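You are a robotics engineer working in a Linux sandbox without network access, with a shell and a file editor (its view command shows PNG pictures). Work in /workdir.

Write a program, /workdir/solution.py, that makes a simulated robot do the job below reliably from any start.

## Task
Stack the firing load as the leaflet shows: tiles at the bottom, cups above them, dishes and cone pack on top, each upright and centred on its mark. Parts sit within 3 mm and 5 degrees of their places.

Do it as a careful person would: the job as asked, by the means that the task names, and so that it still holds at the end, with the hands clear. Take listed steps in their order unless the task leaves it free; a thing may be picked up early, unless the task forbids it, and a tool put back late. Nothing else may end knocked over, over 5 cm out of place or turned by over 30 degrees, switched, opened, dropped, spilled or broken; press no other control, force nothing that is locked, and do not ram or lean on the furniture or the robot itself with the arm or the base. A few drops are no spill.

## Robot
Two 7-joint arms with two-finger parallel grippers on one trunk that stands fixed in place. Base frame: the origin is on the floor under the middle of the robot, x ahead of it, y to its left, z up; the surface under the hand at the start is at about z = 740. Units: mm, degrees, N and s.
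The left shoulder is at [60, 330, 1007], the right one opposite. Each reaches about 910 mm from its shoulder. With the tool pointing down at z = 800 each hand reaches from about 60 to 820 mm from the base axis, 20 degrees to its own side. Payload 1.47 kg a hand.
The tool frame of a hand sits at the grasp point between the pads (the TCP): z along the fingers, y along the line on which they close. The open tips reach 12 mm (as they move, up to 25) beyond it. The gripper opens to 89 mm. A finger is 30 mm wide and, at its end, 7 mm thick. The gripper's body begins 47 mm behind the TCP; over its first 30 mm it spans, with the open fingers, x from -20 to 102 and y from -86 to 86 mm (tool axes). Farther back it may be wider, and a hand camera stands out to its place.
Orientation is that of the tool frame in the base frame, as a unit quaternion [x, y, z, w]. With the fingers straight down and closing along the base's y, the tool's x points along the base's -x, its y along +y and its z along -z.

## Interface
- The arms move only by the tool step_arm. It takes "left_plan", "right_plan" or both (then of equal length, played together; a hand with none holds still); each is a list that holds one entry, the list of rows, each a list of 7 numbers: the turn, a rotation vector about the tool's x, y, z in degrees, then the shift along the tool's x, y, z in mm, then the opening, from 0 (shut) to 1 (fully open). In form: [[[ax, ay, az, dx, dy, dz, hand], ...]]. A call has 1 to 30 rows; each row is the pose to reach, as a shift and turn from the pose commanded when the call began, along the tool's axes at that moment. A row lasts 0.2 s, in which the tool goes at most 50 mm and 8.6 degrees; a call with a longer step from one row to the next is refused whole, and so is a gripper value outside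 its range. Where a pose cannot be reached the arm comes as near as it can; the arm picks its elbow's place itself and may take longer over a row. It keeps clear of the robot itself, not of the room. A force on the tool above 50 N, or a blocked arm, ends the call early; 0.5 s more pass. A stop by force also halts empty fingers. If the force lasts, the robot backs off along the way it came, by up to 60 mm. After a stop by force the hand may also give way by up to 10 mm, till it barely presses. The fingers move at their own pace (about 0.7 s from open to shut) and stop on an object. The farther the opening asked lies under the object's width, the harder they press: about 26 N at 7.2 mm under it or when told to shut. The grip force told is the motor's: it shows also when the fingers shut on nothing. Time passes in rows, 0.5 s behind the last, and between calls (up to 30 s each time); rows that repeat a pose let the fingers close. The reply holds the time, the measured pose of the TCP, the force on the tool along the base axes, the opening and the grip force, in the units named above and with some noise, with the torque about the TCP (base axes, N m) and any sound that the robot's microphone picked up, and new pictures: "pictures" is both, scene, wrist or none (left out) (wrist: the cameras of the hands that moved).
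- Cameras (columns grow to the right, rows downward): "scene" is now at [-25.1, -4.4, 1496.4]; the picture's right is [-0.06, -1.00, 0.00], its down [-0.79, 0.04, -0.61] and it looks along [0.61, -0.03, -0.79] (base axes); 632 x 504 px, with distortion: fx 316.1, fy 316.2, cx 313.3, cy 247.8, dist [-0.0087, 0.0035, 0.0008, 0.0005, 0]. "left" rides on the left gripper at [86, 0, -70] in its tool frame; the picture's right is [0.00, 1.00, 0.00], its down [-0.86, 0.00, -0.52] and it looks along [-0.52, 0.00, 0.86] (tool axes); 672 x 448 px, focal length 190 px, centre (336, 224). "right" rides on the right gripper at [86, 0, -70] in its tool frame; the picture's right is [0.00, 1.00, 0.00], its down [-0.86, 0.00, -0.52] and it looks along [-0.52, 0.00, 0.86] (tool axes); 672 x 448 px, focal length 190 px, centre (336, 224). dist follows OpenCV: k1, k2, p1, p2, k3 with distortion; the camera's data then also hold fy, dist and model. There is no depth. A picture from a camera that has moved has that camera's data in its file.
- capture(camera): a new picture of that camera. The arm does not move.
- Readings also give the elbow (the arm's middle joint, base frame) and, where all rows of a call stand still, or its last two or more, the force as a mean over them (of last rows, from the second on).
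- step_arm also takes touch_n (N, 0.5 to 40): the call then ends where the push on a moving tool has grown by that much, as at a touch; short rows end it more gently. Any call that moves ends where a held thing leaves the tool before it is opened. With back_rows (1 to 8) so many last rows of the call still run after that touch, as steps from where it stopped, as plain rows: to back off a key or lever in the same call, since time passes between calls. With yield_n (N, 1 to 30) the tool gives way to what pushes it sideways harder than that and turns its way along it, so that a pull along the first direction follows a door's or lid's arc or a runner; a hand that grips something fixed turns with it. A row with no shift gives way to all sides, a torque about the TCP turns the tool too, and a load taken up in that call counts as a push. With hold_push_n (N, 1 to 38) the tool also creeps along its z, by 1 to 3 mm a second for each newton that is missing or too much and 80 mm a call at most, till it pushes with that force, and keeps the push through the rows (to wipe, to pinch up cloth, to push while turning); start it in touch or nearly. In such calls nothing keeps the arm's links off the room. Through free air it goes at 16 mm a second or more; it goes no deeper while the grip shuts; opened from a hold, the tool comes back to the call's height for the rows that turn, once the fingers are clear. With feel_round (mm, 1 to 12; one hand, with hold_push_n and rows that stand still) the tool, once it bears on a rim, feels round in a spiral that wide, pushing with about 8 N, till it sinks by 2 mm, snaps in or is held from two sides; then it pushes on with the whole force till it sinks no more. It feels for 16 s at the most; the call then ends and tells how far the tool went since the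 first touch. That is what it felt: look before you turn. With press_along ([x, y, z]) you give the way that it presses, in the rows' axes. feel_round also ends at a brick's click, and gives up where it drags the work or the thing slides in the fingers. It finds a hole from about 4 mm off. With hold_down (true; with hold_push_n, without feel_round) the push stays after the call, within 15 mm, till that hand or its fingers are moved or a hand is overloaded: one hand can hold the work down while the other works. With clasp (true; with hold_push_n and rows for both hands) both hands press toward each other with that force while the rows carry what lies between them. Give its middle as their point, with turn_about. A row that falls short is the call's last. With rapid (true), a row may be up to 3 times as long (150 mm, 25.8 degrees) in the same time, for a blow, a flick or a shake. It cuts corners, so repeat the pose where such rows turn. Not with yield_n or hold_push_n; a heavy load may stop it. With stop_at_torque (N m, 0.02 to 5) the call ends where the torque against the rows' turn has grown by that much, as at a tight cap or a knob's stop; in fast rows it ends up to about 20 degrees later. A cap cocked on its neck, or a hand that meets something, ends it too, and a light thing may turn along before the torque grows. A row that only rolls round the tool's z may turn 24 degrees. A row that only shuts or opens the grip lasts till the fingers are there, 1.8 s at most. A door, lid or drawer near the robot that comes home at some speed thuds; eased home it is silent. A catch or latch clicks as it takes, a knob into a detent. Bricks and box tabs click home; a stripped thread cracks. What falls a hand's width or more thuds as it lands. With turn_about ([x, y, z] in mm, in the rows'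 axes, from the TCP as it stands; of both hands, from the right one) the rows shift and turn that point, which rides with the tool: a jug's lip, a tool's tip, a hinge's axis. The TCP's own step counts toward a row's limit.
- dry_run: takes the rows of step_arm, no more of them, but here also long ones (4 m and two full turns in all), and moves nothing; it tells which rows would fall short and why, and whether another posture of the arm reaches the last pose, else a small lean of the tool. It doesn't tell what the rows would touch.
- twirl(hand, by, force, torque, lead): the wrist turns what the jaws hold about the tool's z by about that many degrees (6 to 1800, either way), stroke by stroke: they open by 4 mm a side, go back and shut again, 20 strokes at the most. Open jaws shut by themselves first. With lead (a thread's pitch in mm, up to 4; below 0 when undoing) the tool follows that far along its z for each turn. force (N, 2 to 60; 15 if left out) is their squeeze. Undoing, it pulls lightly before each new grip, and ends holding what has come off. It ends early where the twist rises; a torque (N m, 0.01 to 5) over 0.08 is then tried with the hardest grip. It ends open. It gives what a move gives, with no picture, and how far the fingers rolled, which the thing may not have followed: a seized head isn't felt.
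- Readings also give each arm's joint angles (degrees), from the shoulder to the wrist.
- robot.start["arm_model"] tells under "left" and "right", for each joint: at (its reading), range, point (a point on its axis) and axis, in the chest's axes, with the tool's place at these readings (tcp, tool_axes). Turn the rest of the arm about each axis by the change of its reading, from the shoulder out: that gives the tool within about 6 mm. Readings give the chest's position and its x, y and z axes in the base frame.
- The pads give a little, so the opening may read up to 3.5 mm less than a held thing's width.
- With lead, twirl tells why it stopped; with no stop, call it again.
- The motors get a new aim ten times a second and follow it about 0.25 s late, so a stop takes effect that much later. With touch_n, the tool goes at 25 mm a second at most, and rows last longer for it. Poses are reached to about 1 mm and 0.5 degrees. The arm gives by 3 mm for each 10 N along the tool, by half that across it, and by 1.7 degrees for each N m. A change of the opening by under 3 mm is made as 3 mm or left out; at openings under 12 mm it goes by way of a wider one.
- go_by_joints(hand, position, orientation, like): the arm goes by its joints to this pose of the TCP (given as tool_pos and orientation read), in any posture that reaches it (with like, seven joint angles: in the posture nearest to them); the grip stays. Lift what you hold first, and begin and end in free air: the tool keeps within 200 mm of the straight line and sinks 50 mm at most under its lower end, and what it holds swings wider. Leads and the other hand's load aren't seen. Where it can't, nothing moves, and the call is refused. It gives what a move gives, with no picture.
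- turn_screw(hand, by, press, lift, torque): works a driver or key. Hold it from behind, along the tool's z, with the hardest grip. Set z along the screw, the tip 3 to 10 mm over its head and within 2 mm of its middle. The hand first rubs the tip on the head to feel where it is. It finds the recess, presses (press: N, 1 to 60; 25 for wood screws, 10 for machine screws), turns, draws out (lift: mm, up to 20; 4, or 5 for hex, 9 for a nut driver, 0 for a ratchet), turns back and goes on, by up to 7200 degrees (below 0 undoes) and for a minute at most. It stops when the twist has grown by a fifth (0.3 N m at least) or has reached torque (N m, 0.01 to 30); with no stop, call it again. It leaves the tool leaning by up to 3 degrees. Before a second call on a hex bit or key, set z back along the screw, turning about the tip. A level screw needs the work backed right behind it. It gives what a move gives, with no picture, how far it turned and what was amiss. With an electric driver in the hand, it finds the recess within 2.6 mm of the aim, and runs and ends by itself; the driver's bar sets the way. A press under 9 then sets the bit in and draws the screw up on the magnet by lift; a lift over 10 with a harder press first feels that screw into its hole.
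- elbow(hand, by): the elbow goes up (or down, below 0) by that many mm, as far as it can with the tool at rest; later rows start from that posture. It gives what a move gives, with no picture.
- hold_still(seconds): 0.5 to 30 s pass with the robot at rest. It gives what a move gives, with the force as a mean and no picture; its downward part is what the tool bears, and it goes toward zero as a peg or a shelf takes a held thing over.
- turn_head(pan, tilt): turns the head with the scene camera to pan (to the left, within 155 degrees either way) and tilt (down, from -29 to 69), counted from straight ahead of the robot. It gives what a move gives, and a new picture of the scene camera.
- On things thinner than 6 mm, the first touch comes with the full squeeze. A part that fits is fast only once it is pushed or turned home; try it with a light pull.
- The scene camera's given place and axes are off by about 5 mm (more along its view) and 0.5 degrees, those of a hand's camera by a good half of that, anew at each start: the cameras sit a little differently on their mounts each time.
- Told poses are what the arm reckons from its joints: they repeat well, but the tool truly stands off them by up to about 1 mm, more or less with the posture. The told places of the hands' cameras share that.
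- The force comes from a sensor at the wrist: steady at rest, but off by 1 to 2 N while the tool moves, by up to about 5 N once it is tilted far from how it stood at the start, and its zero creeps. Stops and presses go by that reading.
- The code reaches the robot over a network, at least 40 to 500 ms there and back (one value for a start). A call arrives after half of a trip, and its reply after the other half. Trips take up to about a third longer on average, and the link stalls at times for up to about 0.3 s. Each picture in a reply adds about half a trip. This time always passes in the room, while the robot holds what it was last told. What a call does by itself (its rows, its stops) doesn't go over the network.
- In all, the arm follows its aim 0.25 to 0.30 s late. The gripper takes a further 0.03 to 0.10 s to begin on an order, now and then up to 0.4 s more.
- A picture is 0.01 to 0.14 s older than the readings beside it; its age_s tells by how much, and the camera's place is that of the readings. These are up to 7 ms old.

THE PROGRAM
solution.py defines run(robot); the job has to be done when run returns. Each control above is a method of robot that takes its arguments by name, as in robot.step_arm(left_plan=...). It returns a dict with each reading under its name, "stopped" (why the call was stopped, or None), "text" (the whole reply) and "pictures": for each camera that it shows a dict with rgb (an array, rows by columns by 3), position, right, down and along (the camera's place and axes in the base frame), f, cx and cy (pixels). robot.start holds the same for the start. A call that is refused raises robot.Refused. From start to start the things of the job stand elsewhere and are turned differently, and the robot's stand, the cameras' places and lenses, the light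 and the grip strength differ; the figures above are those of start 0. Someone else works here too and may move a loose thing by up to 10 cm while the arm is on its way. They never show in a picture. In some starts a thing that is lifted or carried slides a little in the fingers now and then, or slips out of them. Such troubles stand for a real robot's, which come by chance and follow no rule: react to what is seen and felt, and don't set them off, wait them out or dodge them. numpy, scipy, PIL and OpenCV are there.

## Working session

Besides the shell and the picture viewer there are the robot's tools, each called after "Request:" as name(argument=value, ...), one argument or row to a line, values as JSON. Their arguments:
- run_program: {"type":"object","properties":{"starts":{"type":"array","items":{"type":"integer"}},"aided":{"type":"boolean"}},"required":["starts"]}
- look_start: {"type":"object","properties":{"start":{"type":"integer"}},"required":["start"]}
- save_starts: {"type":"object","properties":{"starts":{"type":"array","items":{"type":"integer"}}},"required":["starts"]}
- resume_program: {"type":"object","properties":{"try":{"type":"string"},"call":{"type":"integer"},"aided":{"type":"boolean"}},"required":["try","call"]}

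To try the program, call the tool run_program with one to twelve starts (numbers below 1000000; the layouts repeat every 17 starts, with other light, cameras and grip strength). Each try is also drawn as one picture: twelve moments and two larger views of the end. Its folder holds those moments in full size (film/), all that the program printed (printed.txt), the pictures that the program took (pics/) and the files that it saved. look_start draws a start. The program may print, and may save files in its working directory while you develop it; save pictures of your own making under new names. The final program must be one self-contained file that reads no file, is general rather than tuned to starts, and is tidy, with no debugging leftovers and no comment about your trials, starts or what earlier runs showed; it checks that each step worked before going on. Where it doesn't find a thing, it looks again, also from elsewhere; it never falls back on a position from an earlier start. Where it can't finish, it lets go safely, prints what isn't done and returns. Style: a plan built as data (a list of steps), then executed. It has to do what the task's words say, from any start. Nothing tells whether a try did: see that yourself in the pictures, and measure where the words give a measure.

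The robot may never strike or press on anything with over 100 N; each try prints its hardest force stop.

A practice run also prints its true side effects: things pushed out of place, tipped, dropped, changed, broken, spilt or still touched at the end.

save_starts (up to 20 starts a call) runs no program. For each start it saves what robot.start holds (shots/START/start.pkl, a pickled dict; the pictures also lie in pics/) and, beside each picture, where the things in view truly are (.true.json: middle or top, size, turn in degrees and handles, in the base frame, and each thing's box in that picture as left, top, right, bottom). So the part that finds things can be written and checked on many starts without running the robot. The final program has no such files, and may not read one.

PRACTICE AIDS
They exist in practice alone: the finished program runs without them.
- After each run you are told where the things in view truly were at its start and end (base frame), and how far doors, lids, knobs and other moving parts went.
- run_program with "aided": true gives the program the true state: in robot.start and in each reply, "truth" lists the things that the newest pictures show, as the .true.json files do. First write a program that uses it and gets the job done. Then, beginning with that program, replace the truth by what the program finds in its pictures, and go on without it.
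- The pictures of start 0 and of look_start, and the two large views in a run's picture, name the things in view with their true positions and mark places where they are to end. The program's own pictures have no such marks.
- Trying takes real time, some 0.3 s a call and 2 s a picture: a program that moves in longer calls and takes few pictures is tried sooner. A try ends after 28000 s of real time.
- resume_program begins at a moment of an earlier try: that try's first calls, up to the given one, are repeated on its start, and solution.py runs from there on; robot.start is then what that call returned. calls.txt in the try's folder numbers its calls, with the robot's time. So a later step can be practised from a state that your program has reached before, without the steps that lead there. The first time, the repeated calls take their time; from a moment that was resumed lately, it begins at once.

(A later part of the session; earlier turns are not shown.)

View /workdir/dev/a.png

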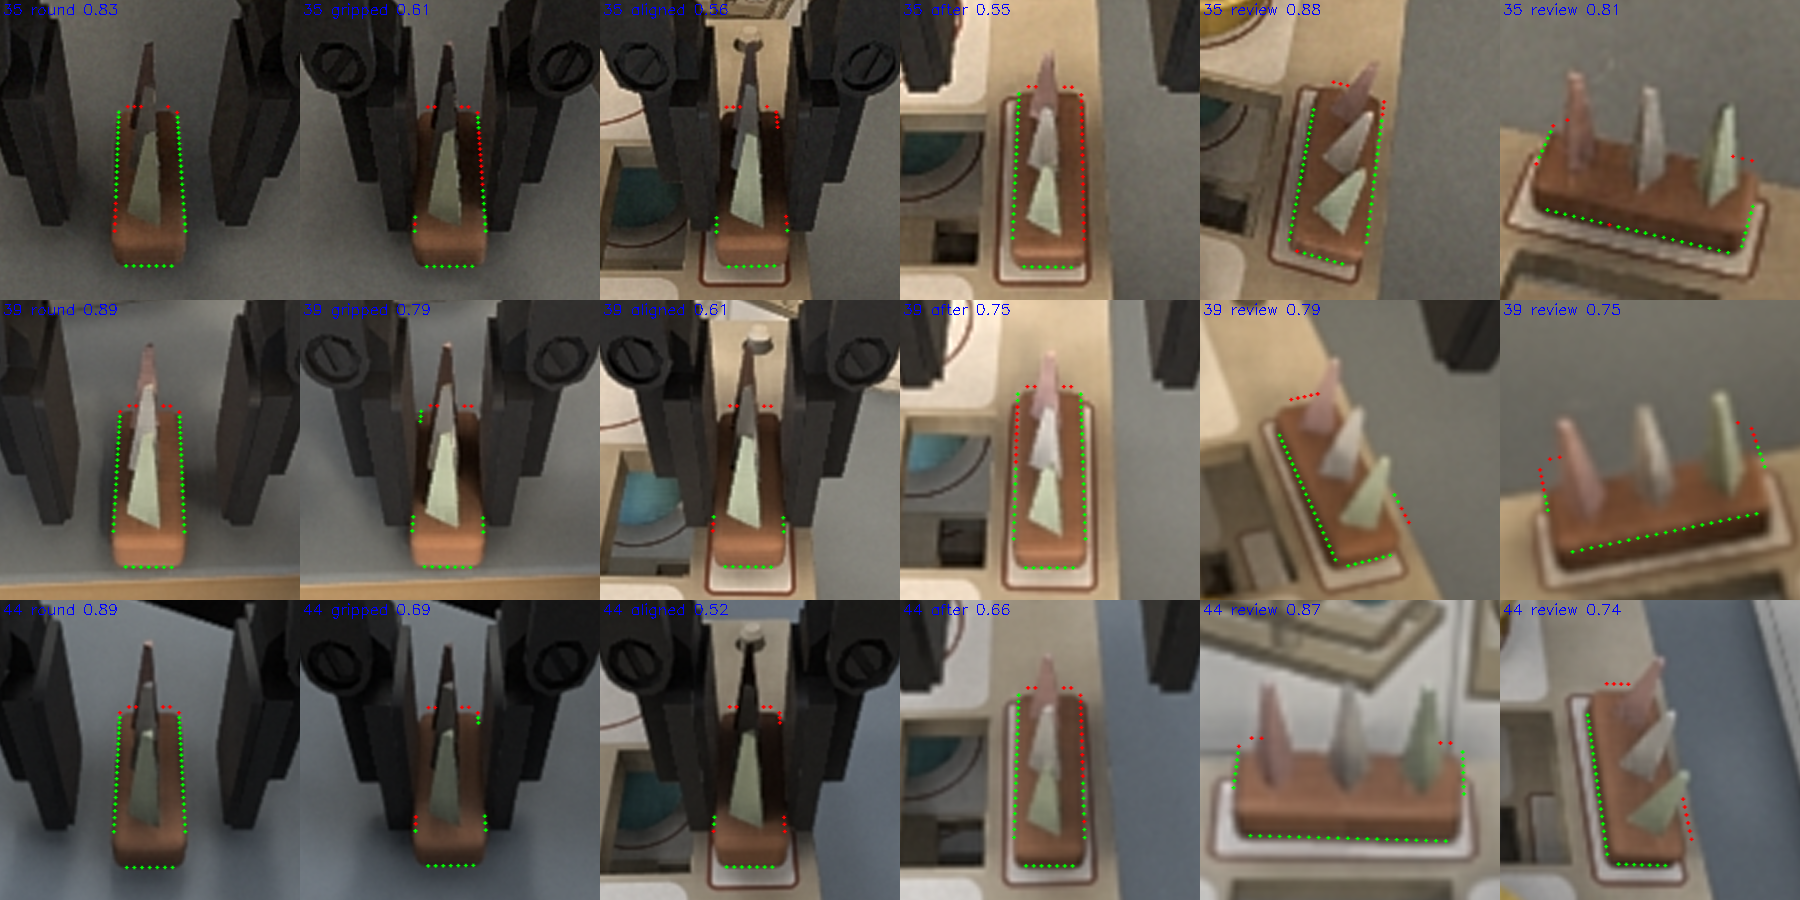

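```bash
cd /workdir && wc -l src/*.py dev/*.py && cat src/10_parts.py src/20_fit.py
```

```text
   382 src/10_parts.py
   255 src/20_fit.py
   175 src/30_hand.py
   167 src/40_find.py
   157 src/50_plan.py
   377 src/60_job.py
    10 dev/acc.py
    37 dev/base.py
    29 dev/bias.py
    17 dev/body.py
    10 dev/build.py
    26 dev/col.py
    61 dev/core.py
    86 dev/dbg.py
    33 dev/det.py
    38 dev/dry.py
    20 dev/ex1.py
    45 dev/ex2.py
    25 dev/ex3.py
    20 dev/ex4.py
     2 dev/ex5.py
    14 dev/ex6.py
    18 dev/ex7.py
    20 dev/g.py
    22 dev/holds.py
     9 dev/ik.py
    27 dev/inhand.py
  1144 dev/last_solution.py
    13 dev/lay.py
    85 dev/meas.py
    19 dev/meas2.py
    14 dev/meas3.py
    45 dev/meas4.py
    13 dev/mont.py
    23 dev/moves.py
    22 dev/o1.py
    27 dev/o2.py
    21 dev/o3.py
    11 dev/ortho0.py
    45 dev/placed.py
    16 dev/show.py
     9 dev/snaps.py
    13 dev/tables.py
    24 dev/util.py
  3626 total
"""Stacks the kiln firing load as the leaflet shows it.

The parts are found with the cameras and measured by fitting their known outlines to the
pictures.  The job is a list of steps (see PLAN); each is carried out by looking, gripping,
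carrying, setting down by touch and looking again.  Lengths are in mm, angles in degrees.
"""
from dataclasses import dataclass, field

import cv2
import numpy as np
from scipy.ndimage import gaussian_filter1d, maximum_filter1d
from scipy.spatial.transform import Rotation

# ------------------------------------------------------------------------------------------
# Poses: 4 x 4 matrices
# ------------------------------------------------------------------------------------------

UP = np.array([0.0, 0.0, 1.0])


def pose(position=(0, 0, 0), rotation=None):
    matrix = np.eye(4)
    matrix[:3, 3] = position
    if rotation is not None:
        matrix[:3, :3] = rotation
    return matrix


def turn(vector):
    return Rotation.from_rotvec(vector, degrees=True).as_matrix()


def turn_between(start, end):
    """The turn from one pose to another, as a rotation vector in the axes of the first."""
    return Rotation.from_matrix(start[:3, :3].T @ end[:3, :3]).as_rotvec(degrees=True)


def upright(x, y, z, yaw=0.0):
    return pose((x, y, z), turn(yaw * UP))


def shifted(frame, by):
    return pose(by) @ frame


def nudged(frame, twist):
    """The pose after a shift and a turn about its own origin, both along the outer axes."""
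    return pose(frame[:3, 3] + twist[:3], turn(twist[3:]) @ frame[:3, :3])


def apply(frame, points):
    return np.asarray(points, float) @ frame[:3, :3].T + frame[:3, 3]


def inverse(frame):
    return pose(-frame[:3, :3].T @ frame[:3, 3], frame[:3, :3].T)


def yaw_of(frame):
    return float(np.degrees(np.arctan2(frame[1, 0] - frame[0, 1], frame[0, 0] + frame[1, 1])))


def tilt_of(frame):
    return float(np.degrees(np.arccos(np.clip(frame[2, 2], -1, 1))))


def wrap(angle, period=360.0):
    return (angle + period / 2) % period - period / 2


def unit(vectors):
    return vectors / np.maximum(np.linalg.norm(vectors, axis=-1, keepdims=True), 1e-9)


def gap(a, b):
    """The level distance between two poses."""
    return float(np.linalg.norm(a[:2, 3] - b[:2, 3]))


# ------------------------------------------------------------------------------------------
# The parts of the kit.  A part's origin is the middle of its underside.
# ------------------------------------------------------------------------------------------

RINGS = ((-59.0, 0.0), (59.0, 0.0))
RECTANGLE = (0.0, 53.0)
PEGS = ((-78.0, 54.0), (78.0, 54.0), (0.0, -54.0))
PEG_HEIGHT = 6.0
SPIGOT_HEIGHT = 16.0
PEG_RADIUS = 4.5

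# Mixes of red, green and blue in which an edge stands out.
CHANNELS = {
    "light": (0.3, 0.5, 0.2),
    "green": (0.0, 0.6, 0.4),
    "warm": (1.5, 0.0, -1.5),
    "teal": (-1.0, 0.5, 0.5),
    "yellow": (0.5, 0.5, -1.0),
    "red": (1.2, -1.2, 0.0),
    "pink": (0.9, -1.5, 0.6),
}

# Colours, as ranges of warmth, greenness and lightness: logarithms, against the bare table's.
COLOURS = {
    "table": ((-0.07, 0.07), (-0.035, 0.035), (-0.8, 0.25)),
    "clay": ((0.12, 0.43), (-0.02, 0.06), (-0.8, 0.7)),
    "white": ((-0.04, 0.18), (-0.05, 0.04), (0.3, 9.0)),
    "teal": ((-9.0, -0.07), (0.0, 9.0), (-9.0, 9.0)),
    "yellow": ((0.34, 9.0), (0.055, 9.0), (-9.0, 9.0)),
    "brick": ((0.36, 0.8), (-0.12, 0.0), (-0.9, 0.2)),
    "pink": ((0.05, 0.6), (-9.0, -0.06), (-0.6, 9.0)),
    "green": ((-9.0, 0.5), (0.03, 9.0), (-9.0, 9.0)),
}
COLOUR_BLUR = (0.02, 0.008, 0.05)


@dataclass(frozen=True)
class Solid:
    """An upright cylinder (half_y is None) or box in a part's axes."""
    half_x: float
    half_y: float
    low: float
    high: float

    @property
    def narrow(self):
        return self.half_y or self.half_x

    def corners(self, grow=0.0):
        levels = (self.low, self.high + grow)
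        if self.half_y is None:
            return np.vstack([ring(self.half_x + grow, z) for z in levels])
        x, y = self.half_x + grow, self.half_y + grow
        return np.vstack([area((-x, x), (-y, y), z) for z in levels])

    def distance(self, points):
        """How far points are from the solid; below zero inside it."""
        if self.half_y is None:
            side = np.hypot(points[..., 0], points[..., 1]) - self.half_x
        else:
            out_x, out_y = np.abs(points[..., 0]) - self.half_x, np.abs(points[..., 1]) - self.half_y
            side = np.hypot(np.maximum(out_x, 0), np.maximum(out_y, 0)) + np.minimum(np.maximum(out_x, out_y), 0)
        end = np.maximum(points[..., 2] - self.high, self.low - points[..., 2])
        return np.hypot(np.maximum(side, 0), np.maximum(end, 0)) + np.minimum(np.maximum(side, end), 0)

    def hides(self, points, eye, grow=0.0):
        """Which of the points the solid hides from the eye."""
        ray = eye - points
        ray = np.where(np.abs(ray) < 1e-6, 1e-6, ray)
        slabs = [(2, self.low - grow, self.high + grow)]
        enter, leave = np.zeros(len(points)), np.ones(len(points))
        if self.half_y is None:
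            a = (ray[:, :2] ** 2).sum(1)
            b = (ray[:, :2] * points[:, :2]).sum(1)
            c = (points[:, :2] ** 2).sum(1) - (self.half_x + grow) ** 2
            root = np.sqrt(np.maximum(b * b - a * c, 0))
            enter, leave = np.maximum(enter, (-b - root) / a), np.minimum(leave, (-b + root) / a)
        else:
            slabs += [(0, -self.half_x - grow, self.half_x + grow), (1, -self.half_y - grow, self.half_y + grow)]
        for axis, low, high in slabs:
            one, two = (low - points[:, axis]) / ray[:, axis], (high - points[:, axis]) / ray[:, axis]
            enter, leave = np.maximum(enter, np.minimum(one, two)), np.minimum(leave, np.maximum(one, two))
        return enter < leave


@dataclass
class Edge:
    """Points on an outline, with the way along it and the way across it to its outer side.

    The style tells how the channel changes: 'falls' or 'rises' going outward, 'line' for a
    thin dark stroke, 'any' where the background decides.
    """
    points: np.ndarray
    along: np.ndarray
    outward: np.ndarray
    channel: str
    style: str

    def only(self, keep):
        return Edge(self.points[keep], self.along[keep], self.outward[keep], self.channel, self.style)


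@dataclass
class Patch:
    """Level points in a part's axes that show a colour; with a weight below zero, that don't."""
    colour: str
    weight: float
    points: np.ndarray


def area(xs, ys, z):
    return np.stack(np.meshgrid(xs, ys, [z]), -1).reshape(-1, 3).astype(float)


def ring(radius, z, count=20):
    return radius * spokes(count) + z * UP


def spokes(count):
    angles = (np.arange(count) + 0.5) * 2 * np.pi / count
    return np.column_stack([np.cos(angles), np.sin(angles), np.zeros(count)])


def circle(centre, radius, count, channel, style):
    outward = spokes(count)
    return Edge(np.asarray(centre, float) + radius * outward, np.cross(UP, outward), outward, channel, style)


def polygon(corners, z, spacing, channel, style, trim=3.0):
    """The sides of a level polygon whose corners are given anticlockwise."""
    points, along = [], []
    corners = np.column_stack([corners, np.full(len(corners), z)])
    for start, end in zip(corners, np.roll(corners, -1, axis=0)):
        length = np.linalg.norm(end - start)
        for step in np.linspace(trim, length - trim, max(2, int(length / spacing))):
            along.append((end - start) / length)
            points.append(start + step * along[-1])
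    return Edge(np.array(points), np.array(along), np.cross(along, UP), channel, style)


def rectangle(centre, half_x, half_y, z, spacing, channel, style, trim=3.0):
    corners = np.array([(1, 1), (-1, 1), (-1, -1), (1, -1)]) * (half_x, half_y) + centre
    return polygon(corners, z, spacing, channel, style, trim)


def facing(edge, eye):
    return ((eye - edge.points) * edge.outward).sum(1) > 0


def flanks(radius, low, high, eye, count, channel, style):
    """The two lines along which the side of a cylinder turns out of sight."""
    distance = np.hypot(eye[0], eye[1])
    angles = np.arctan2(eye[1], eye[0]) + np.array([-1, 1]) * np.arccos(min(radius / max(distance, 1e-6), 1))
    outward = np.repeat(np.column_stack([np.cos(angles), np.sin(angles), (0, 0)]), count, axis=0)
    points = radius * outward + np.outer(np.tile(np.linspace(low, high, count), 2), UP)
    edge = Edge(points, np.tile(UP, (2 * count, 1)), outward, channel, style)
    return edge.only(np.full(2 * count, distance > 1.3 * radius))


class Kind:
    """A sort of part: its solids, colours and outlines, and how it is gripped."""
    name = ""
    solids = ()
    patches = ()
    least_likeness = 0.6
    symmetry = 360.0      # the turn after which it looks the same; 0 for a round part
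    grip_width = 0.0
    grip_turns = ()       # yaws of the hand against the part's; any for a round part
    tip_height = 2.0      # of the fingertips over its underside when gripped
    room = 9.0            # between each open finger and the part
    max_lean = 30.0

    @property
    def height(self):
        return self.solids[-1].high

    @property
    def reach(self):
        return float(np.hypot(self.solids[0].half_x, self.solids[0].half_y or 0.0))

    def edges(self, eye):
        raise NotImplementedError


class Shelf(Kind):
    grip_width, grip_turns, tip_height, room, max_lean = 24.0, (0.0, 180.0), 2.0, 7.0, 20.0

    def __init__(self, name, half_x, half_y, thickness, slotted):
        self.name, self.slotted = name, slotted
        self.solids = (Solid(half_x, half_y, 0.0, thickness),)
        slots = area((-12, -4, 4, 12), (-24.5, 24.5), thickness / 2 if slotted else thickness)
        self.patches = (
            Patch("white", 0.2, area((-78, -59, -40, 40, 59, 78), (-16, 0, 16), thickness)),
            Patch("white", 0.15, area((-20, -10, 0, 10, 20), (49, 57), thickness)),
            Patch("clay", 0.15, area((-22, -14, 14, 22), (-49, -57), thickness)),
            Patch("clay", 0.2, area((-90, -62, -44, 44, 62, 90), (-64, -44, 44, 64), thickness)),
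            Patch("table" if slotted else "clay", 0.15, slots),
            Patch("clay" if slotted else "table", -0.3, slots),
            Patch("table", 0.15, rectangle((0, 0), half_x + 9, half_y + 9, thickness, 15.0, "", "").points))
        self.marks = [circle((*centre, thickness), 27.3, 48, "green", "line") for centre in RINGS]
        self.marks.append(rectangle(RECTANGLE, 27.9, 11.4, thickness, 4.0, "green", "line"))
        self.marks.append(rectangle((0, 0), half_x - 0.3, half_y - 0.3, thickness, 8.0, "light", "falls"))
        if slotted:
            self.marks += [rectangle((0, y), 23.0, 12.4, thickness, 5.0, "light", "rises") for y in (-24.5, 24.5)]

    def edges(self, eye):
        return self.marks


class Prop(Kind):
    symmetry, grip_width = 0.0, 24.0

    def __init__(self, name, shoulder):
        self.name, self.shoulder = name, shoulder
        self.solids = (Solid(12.0, None, 0.0, shoulder), Solid(PEG_RADIUS, None, shoulder, shoulder + SPIGOT_HEIGHT))
        self.tip_height = max(4.0, shoulder - 36.0)
        levels = (4.0, shoulder / 2, shoulder - 2.0)
        self.patches = ([Patch("clay", weight, ring(7.0, z, 8)) for z, weight in zip(levels, (0.4, 0.3, 0.6))]
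                        + [Patch("clay", -0.35, ring(21.0, z)) for z in levels]
                        + [Patch("clay", -0.3, ring(7.0, shoulder + 28.0, 8))])

    def edges(self, eye):
        body, spigot = self.solids
        foot = circle((0, 0, 0.5), body.half_x, 28, "warm", "falls")
        rim = circle((0, 0, body.high), body.half_x, 28, "warm", "falls")
        shoulder = circle((0, 0, body.high), body.half_x - 0.3, 28, "light", "any")
        tip = circle((0, 0, spigot.high), spigot.half_x - 1.1, 14, "light", "any")
        return [foot.only(facing(foot, eye)), rim.only(~facing(rim, eye)), shoulder, tip.only(~facing(tip, eye)),
                flanks(body.half_x, 2.0, body.high - 1.5, eye, int(body.high / 3), "warm", "falls"),
                flanks(spigot.half_x, spigot.low + 2.0, spigot.high - 2.5, eye, 5, "light", "any")]


class Pot(Kind):
    symmetry = 0.0

    def __init__(self, name, radius, height, channel, tip_height):
        self.name, self.channel, self.tip_height = name, channel, tip_height
        self.solids = (Solid(radius, None, 0.0, height),)
        self.grip_width = 2 * radius
        self.patches = (Patch(channel, 1.3, ring(radius - 2.0, height)), Patch(channel, -1.0, ring(8.0, height, 8)),
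                        Patch(channel, -0.4, ring(radius + 12.0, height)))

    def edges(self, eye):
        radius, height = self.solids[0].half_x, self.height
        foot = circle((0, 0, 5.5), radius - 1.6, 40, self.channel, "falls")
        rim = circle((0, 0, height + 0.7), radius - 0.2, 40, self.channel, "falls")
        return [foot.only(facing(foot, eye)), rim.only(~facing(rim, eye)),
                circle((0, 0, height + 0.3), radius - 3.9, 40, self.channel, "rises"),
                flanks(radius - 0.3, 8.0, height - 2.0, eye, int(height / 5), self.channel, "falls")]


class Tile(Kind):
    name, symmetry, grip_width, grip_turns, tip_height = "tile", 90.0, 46.0, (0.0, 90.0, 180.0, 270.0), 2.2
    solids = (Solid(23.0, 23.0, 0.0, 9.0),)
    patches = (Patch("pink", 0.6, ring(9.5, 9.0)), Patch("white", 0.4, area((-18, 18), (-18, 18), 9.0)),
               Patch("white", -0.4, rectangle((0, 0), 28.0, 28.0, 9.0, 8.0, "", "").points))
    max_lean = 25.0

    def __init__(self):
        angles = np.arange(16) * np.pi / 8
        radii = np.tile((18.3, 13.6), 8)
        star = np.column_stack([radii * np.cos(angles), radii * np.sin(angles)])
        self.marks = [rectangle((0, 0), 23.0, 23.0, self.height, 3.5, "light", "falls"),
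                      polygon(star, self.height, 2.5, "pink", "falls", trim=2.3),
                      circle((0, 0, self.height), 4.6, 12, "yellow", "falls")]

    def edges(self, eye):
        return self.marks


class ConePack(Kind):
    name, grip_width, grip_turns, tip_height = "cone pack", 18.0, (0.0, 180.0), 2.5
    solids = (Solid(24.0, 9.0, 0.0, 12.0), Solid(18.0, 3.0, 12.0, 36.0))
    patches = (Patch("brick", 0.8, area(np.linspace(-20, 20, 9), (-5, 5), 6.0)),
               Patch("brick", -0.8, rectangle((0, 0), 32.0, 17.0, 6.0, 6.0, "", "").points),
               Patch("pink", 0.25, area((-15,), (0,), 19.0)), Patch("green", 0.25, area((15,), (0,), 19.0)))
    max_lean = 25.0

    def edges(self, eye):
        bar = self.solids[0]
        foot = rectangle((0, 0), bar.half_x - 0.8, bar.half_y - 0.7, 0.5, 2.2, "red", "falls", trim=2.5)
        top = rectangle((0, 0), bar.half_x - 0.6, bar.half_y - 0.7, bar.high + 0.3, 2.2, "red", "falls", trim=2.5)
        return [foot.only(facing(foot, eye)), top.only(~facing(top, eye))]


BASE = Shelf("bottom shelf", 100.0, 75.0, 14.0, slotted=False)
SHELF = Shelf("slotted shelf", 95.0, 70.0, 10.0, slotted=True)
SHORT_PROP = Prop("short prop", 26.0)
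TALL_PROP = Prop("tall prop", 56.0)
CUP = Pot("cup", 23.0, 44.0, "teal", 18.0)
DISH = Pot("dish", 27.0, 20.0, "yellow", 3.0)
TILE = Tile()
CONES = ConePack()
KIT = {BASE: 1, SHELF: 2, SHORT_PROP: 3, TALL_PROP: 3, TILE: 2, CUP: 2, DISH: 2, CONES: 1}


@dataclass(eq=False)
class Thing:
    """A part and where it is believed to be."""
    kind: Kind
    pose: np.ndarray


# ------------------------------------------------------------------------------------------
# Pictures, and fitting a part's outlines to them
# ------------------------------------------------------------------------------------------

SLIDE = np.eye(6)[[0, 1]]
SLIDE_AND_TURN = np.eye(6)[[0, 1, 5]]
LEVEL = np.eye(6)[[0, 1, 2, 5]]
FREE = np.eye(6)
PROFILE_STEP = 0.5


class Picture:
    """A picture with its camera.  `mount` is shared by all pictures of one camera: the shift
    and turn, in the camera's axes, by which it truly stands off its told pose."""

    def __init__(self, data, mount, hand=None, blockers=()):
        self.rgb = np.asarray(data["rgb"], np.uint8)[..., :3]
        self.focal = np.array([data["f"], data.get("fy", data["f"])], float)
        self.centre = np.array([data["cx"], data["cy"]], float)
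        self.lens = np.array([[self.focal[0], 0, self.centre[0]], [0, self.focal[1], self.centre[1]], [0, 0, 1]])
        if data.get("dist") is not None:
            self.rgb = cv2.undistort(self.rgb, self.lens, np.asarray(data["dist"], float))
        left, _, right = np.linalg.svd(np.column_stack([data["right"], data["down"], data["along"]]))
        self.told = pose(data["position"], left @ right)
        self.mount, self.hand, self.blockers = mount, hand, blockers
        self.height, self.width = self.rgb.shape[:2]
        self.cache = {}

    @property
    def camera(self):
        return self.told @ pose(self.mount[:3], turn(self.mount[3:]))

    @property
    def eye(self):
        return self.camera[:3, 3]

    def project(self, points):
        local = apply(inverse(self.camera), points)
        return local[..., :2] / np.maximum(local[..., 2:], 1e-3) * self.focal + self.centre

    def ground(self, pixels, z):
        """Where the rays through the pixels meet a level plane."""
        flat = (np.asarray(pixels, float) - self.centre) / self.focal
        rays = np.concatenate([flat, np.ones(flat.shape[:-1] + (1,))], -1) @ self.camera[:3, :3].T
        return self.eye + rays * (z - self.eye[2]) / np.minimum(rays[..., 2:], -1e-3)

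    def blank(self, image, corners):
        """Sets to zero the pixels on which a convex body with these corners shows."""
        if apply(inverse(self.camera), corners)[:, 2].min() > 5.0:
            cv2.fillConvexPoly(image, cv2.convexHull(np.round(self.project(corners)).astype(np.int32)), 0)

    def channel(self, name):
        if name not in self.cache:
            self.cache[name] = self.rgb.astype(np.float32) @ np.array(CHANNELS[name], np.float32)
        return self.cache[name]

    def sees(self, points, others=(), margin=3.0):
        """Which points are in the picture and hidden neither by the hand nor by other things."""
        pixels = self.project(points)
        seen = (pixels > margin).all(1) & (pixels < (self.width - margin, self.height - margin)).all(1)
        screens = list(self.blockers) + [(t.pose, solid) for t in others for solid in t.kind.solids]
        eye = self.eye
        for frame, solid in screens:
            back = inverse(frame)
            seen &= ~solid.hides(apply(back, points), apply(back, eye), -0.3)
        return seen


def sample(image, pixels):
    pixels = np.asarray(pixels, np.float32)
    return cv2.remap(image, pixels[..., 0], pixels[..., 1], cv2.INTER_LINEAR, borderMode=cv2.BORDER_REPLICATE)


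class Trace:
    """The visible outline points of a part in one picture, and how much the picture looks like
    the edge in question at each offset across the outline."""

    def __init__(self, picture, kind, frame, others, span):
        self.picture = picture
        eye = apply(inverse(frame), picture.eye)
        edges = [e for e in kind.edges(eye) if len(e.points)]
        local = np.vstack([e.points for e in edges])
        group = np.concatenate([np.full(len(e.points), i) for i, e in enumerate(edges)])
        points = apply(frame, local)
        along = np.vstack([e.along for e in edges]) @ frame[:3, :3].T
        outward = np.vstack([e.outward for e in edges]) @ frame[:3, :3].T
        seen = picture.sees(points + 0.8 * outward, others)
        for solid in kind.solids:
            seen &= ~solid.hides(local, eye, -1.0)
        self.total = len(local)
        self.local, points, group = local[seen], points[seen], group[seen]
        self.pixels = picture.project(points)
        tangent = unit(picture.project(points + 0.1 * along[seen]) - self.pixels)
        self.normal = tangent[:, ::-1] * (1, -1)
        away = ((picture.project(points + 0.1 * outward[seen]) - self.pixels) * self.normal).sum(1)
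        self.normal *= np.where(away < 0, -1.0, 1.0)[:, None]
        half = int(np.ceil(span / PROFILE_STEP)) + 6
        offsets = np.arange(-half, half + 1) * PROFILE_STEP
        response = np.zeros((len(points), len(offsets)))
        for index, edge in enumerate(edges):
            rows = group == index
            if rows.any():
                line = self.pixels[rows, None] + offsets[:, None] * self.normal[rows, None]
                image = picture.channel(edge.channel)
                profile = sum(sample(image, line + side * tangent[rows, None]) for side in (-1, 0, 1)) / 3
                response[rows] = self.respond(profile, edge.style)
        self.offsets, self.response = offsets[5:-5], response[:, 5:-5]

    @staticmethod
    def respond(profile, style):
        if style == "line":
            return 6.0 * gaussian_filter1d(profile, 2.0, order=2)
        slope = 2.0 * gaussian_filter1d(profile, 1.6, order=1)
        return {"rises": slope, "falls": -slope, "any": np.abs(slope)}[style]

    def across(self, frame):
        """How far the outline points lie across the traced outline when the part has that pose."""
        return ((self.picture.project(apply(frame, self.local)) - self.pixels) * self.normal).sum(1)

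    def slopes(self, frame, twists):
        return np.column_stack([(self.across(nudged(frame, 0.01 * t)) - self.across(frame)) / 0.01 for t in twists])

    def peaks(self, within):
        """Offset and weight of the best edge near each point."""
        response = self.response
        summit = np.zeros_like(response, bool)
        summit[:, 1:-1] = (response[:, 1:-1] >= response[:, :-2]) & (response[:, 1:-1] > response[:, 2:])
        merit = np.where(summit, np.sqrt(np.maximum(response, 0)), 0) * np.exp(-0.5 * (self.offsets / within) ** 2)
        best = np.clip(merit.argmax(1), 1, len(self.offsets) - 2)
        rows = np.arange(len(best))
        before, top, after = (response[rows, best + i] for i in (-1, 0, 1))
        fine = np.clip(0.5 * (before - after) / np.minimum(before - 2 * top + after, -1e-6), -1, 1)
        return self.offsets[best] + PROFILE_STEP * fine, np.where(summit[rows, best], edge_weight(top), 0.0)


def edge_weight(response):
    strength = np.maximum(response, 0) ** 2
    return strength / (strength + 3.0 ** 2)


@dataclass
class Fit:
    pose: np.ndarray
    match: float      # the share of the visible outline that lies on an edge in the pictures
    seen: float       # how many whole outlines' worth was visible

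    def good(self, match=0.5, seen=0.3):
        return self.match >= match and self.seen >= seen


def search(kind, frame, pictures, twists, spans, others=()):
    """The pose, on a grid along the twists, at which the outlines meet the most edges."""
    axes = [np.linspace(-span, span, 2 * min(int(np.ceil(span / 0.7)), 14 if len(spans) < 3 else 9) + 1)
            for span in spans]
    grid = np.stack(np.meshgrid(*axes, indexing="ij"), -1).reshape(-1, len(axes))
    score = -0.5 * ((grid / spans) ** 2).sum(1)
    for picture in pictures:
        scale = picture.focal[0] / np.linalg.norm(picture.eye - frame[:3, 3])
        trace = Trace(picture, kind, frame, others, 2.5 * scale * max(spans) + 2)
        if len(trace.local):
            merit = maximum_filter1d(np.log1p(np.maximum(trace.response, 0) ** 2 / 9.0), 2, axis=1)
            moves = (trace.slopes(frame, twists) @ grid.T - trace.offsets[0]) / PROFILE_STEP
            columns = np.clip(np.ceil(moves), 0, len(trace.offsets) - 1).astype(int)
            score += np.take_along_axis(merit, columns, 1).sum(0)
    return nudged(frame, grid[score.argmax()] @ twists)


def fit(kind, frame, pictures, twists=None, spans=None, others=(), stiffness=0.02):
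    """Moves a part along the given twists till its outlines lie on the pictures' edges.
    With spans, it first searches that far along each of the leading twists."""
    if twists is None:
        twists = SLIDE_AND_TURN if kind.symmetry else SLIDE
    if spans is not None:
        spans = np.array(spans[:len(twists)], float)
        frame = search(kind, frame, pictures, twists[:len(spans)], spans, others)
    moved = np.zeros(len(twists))
    for within in (2.0, 1.5, 1.0, 1.0):
        traces = [Trace(picture, kind, frame, others, 3.0) for picture in pictures]
        seen = sum(len(t.local) / t.total for t in traces)
        traces = [t for t in traces if len(t.local)]
        if not traces:
            return Fit(frame, 0.0, 0.0)
        offsets, weights = (np.concatenate(part) for part in zip(*(t.peaks(within) for t in traces)))
        slopes = np.vstack([t.slopes(frame, twists) for t in traces])
        step = robust_step(slopes, offsets, weights, within / 2, np.full(len(twists), stiffness), moved)
        frame, moved = nudged(frame, step @ twists), moved + step
    match = np.mean((np.abs(offsets - slopes @ step) < 0.9) * np.minimum(2 * weights, 1))
    return Fit(frame, float(match), seen)


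def robust_step(slopes, offsets, weights, scale, stiffness, moved):
    """Least squares that discounts outliers, with a spring on each unknown."""
    step = np.zeros(slopes.shape[1])
    for _ in range(5):
        trust = weights / (1 + ((offsets - slopes @ step) / scale) ** 2)
        step = np.linalg.solve(slopes.T @ (trust[:, None] * slopes) + np.diag(stiffness),
                               slopes.T @ (trust * offsets) - stiffness * moved)
    return step


def calibrate(pictures, shelves, things, table_z):
    """Finds how the cameras truly sit on the hands, and the table's height, from the shelves as
    seen in many poses.  Moves the mounts and the things, and returns the height."""
    mounts = list({id(p.mount): p.mount for p in pictures}.values())
    first_shelf, first_picture = 1 + 6 * len(mounts), 1 + 6 * len(mounts) + 3 * len(shelves)
    spread = [0.7] + [4.0, 4.0, 4.0, 0.5, 0.5, 0.5] * len(mounts) + [20.0] * 3 * len(shelves) + [0.3] * 3 * len(pictures)
    stiffness = 0.6 / np.square(spread)
    moved = np.zeros(len(spread))
    for span, within in ((10.0, None), (6.0, None), (4.0, 2.0), (3.0, 1.5), (3.0, 1.0), (3.0, 1.0)):
        rows, offsets, weights = [], [], []
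        for p, picture in enumerate(pictures):
            m = next(i for i, mount in enumerate(mounts) if mount is picture.mount)
            for s, shelf in enumerate(shelves):
                others = [t for t in things if t is not shelf]
                frame = shelf.pose
                if within is None:
                    alone = fit(shelf.kind, frame, [picture], LEVEL[[0, 1, 3, 2]], (span, span, 2.0), others)
                    if not alone.good(0.6, 0.4):
                        continue
                    frame = alone.pose
                trace = Trace(picture, shelf.kind, frame, others, 4.0)
                if len(trace.local) < 0.3 * trace.total:
                    continue
                offset, weight = trace.peaks(within or 1.0)
                if np.mean((np.abs(offset) < 2.0) * weight) < 0.35:
                    continue
                here = trace.across(shelf.pose)
                slopes = trace.slopes(shelf.pose, FREE)
                row = np.zeros((len(offset), len(spread)))
                row[:, 0] = slopes[:, 2]
                for i in range(6):
                    picture.mount[i] += 0.01
                    row[:, 1 + 6 * m + i] = (trace.across(shelf.pose) - here) / 0.01
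                    picture.mount[i] -= 0.01
                row[:, first_shelf + 3 * s:first_shelf + 3 * s + 3] = slopes[:, [0, 1, 5]]
                row[:, first_picture + 3 * p:first_picture + 3 * p + 3] = slopes[:, :3]
                rows.append(row)
                offsets.append(offset - here)
                weights.append(weight)
        if not rows:
            break
        step = robust_step(np.vstack(rows), np.concatenate(offsets), np.concatenate(weights),
                           (within or 6.0) / 2, stiffness, moved)
        moved[:first_picture] += step[:first_picture]
        table_z += step[0]
        for m, mount in enumerate(mounts):
            mount += step[1 + 6 * m:7 + 6 * m]
        for thing in things:
            thing.pose = shifted(thing.pose, step[0] * UP)
        for s, shelf in enumerate(shelves):
            shelf.pose = nudged(shelf.pose, step[first_shelf + 3 * s:first_shelf + 3 * s + 3] @ SLIDE_AND_TURN)
    note("calibrated", table_z, *mounts, len(rows), step[first_picture:].std())  # DBG
    return table_z
```

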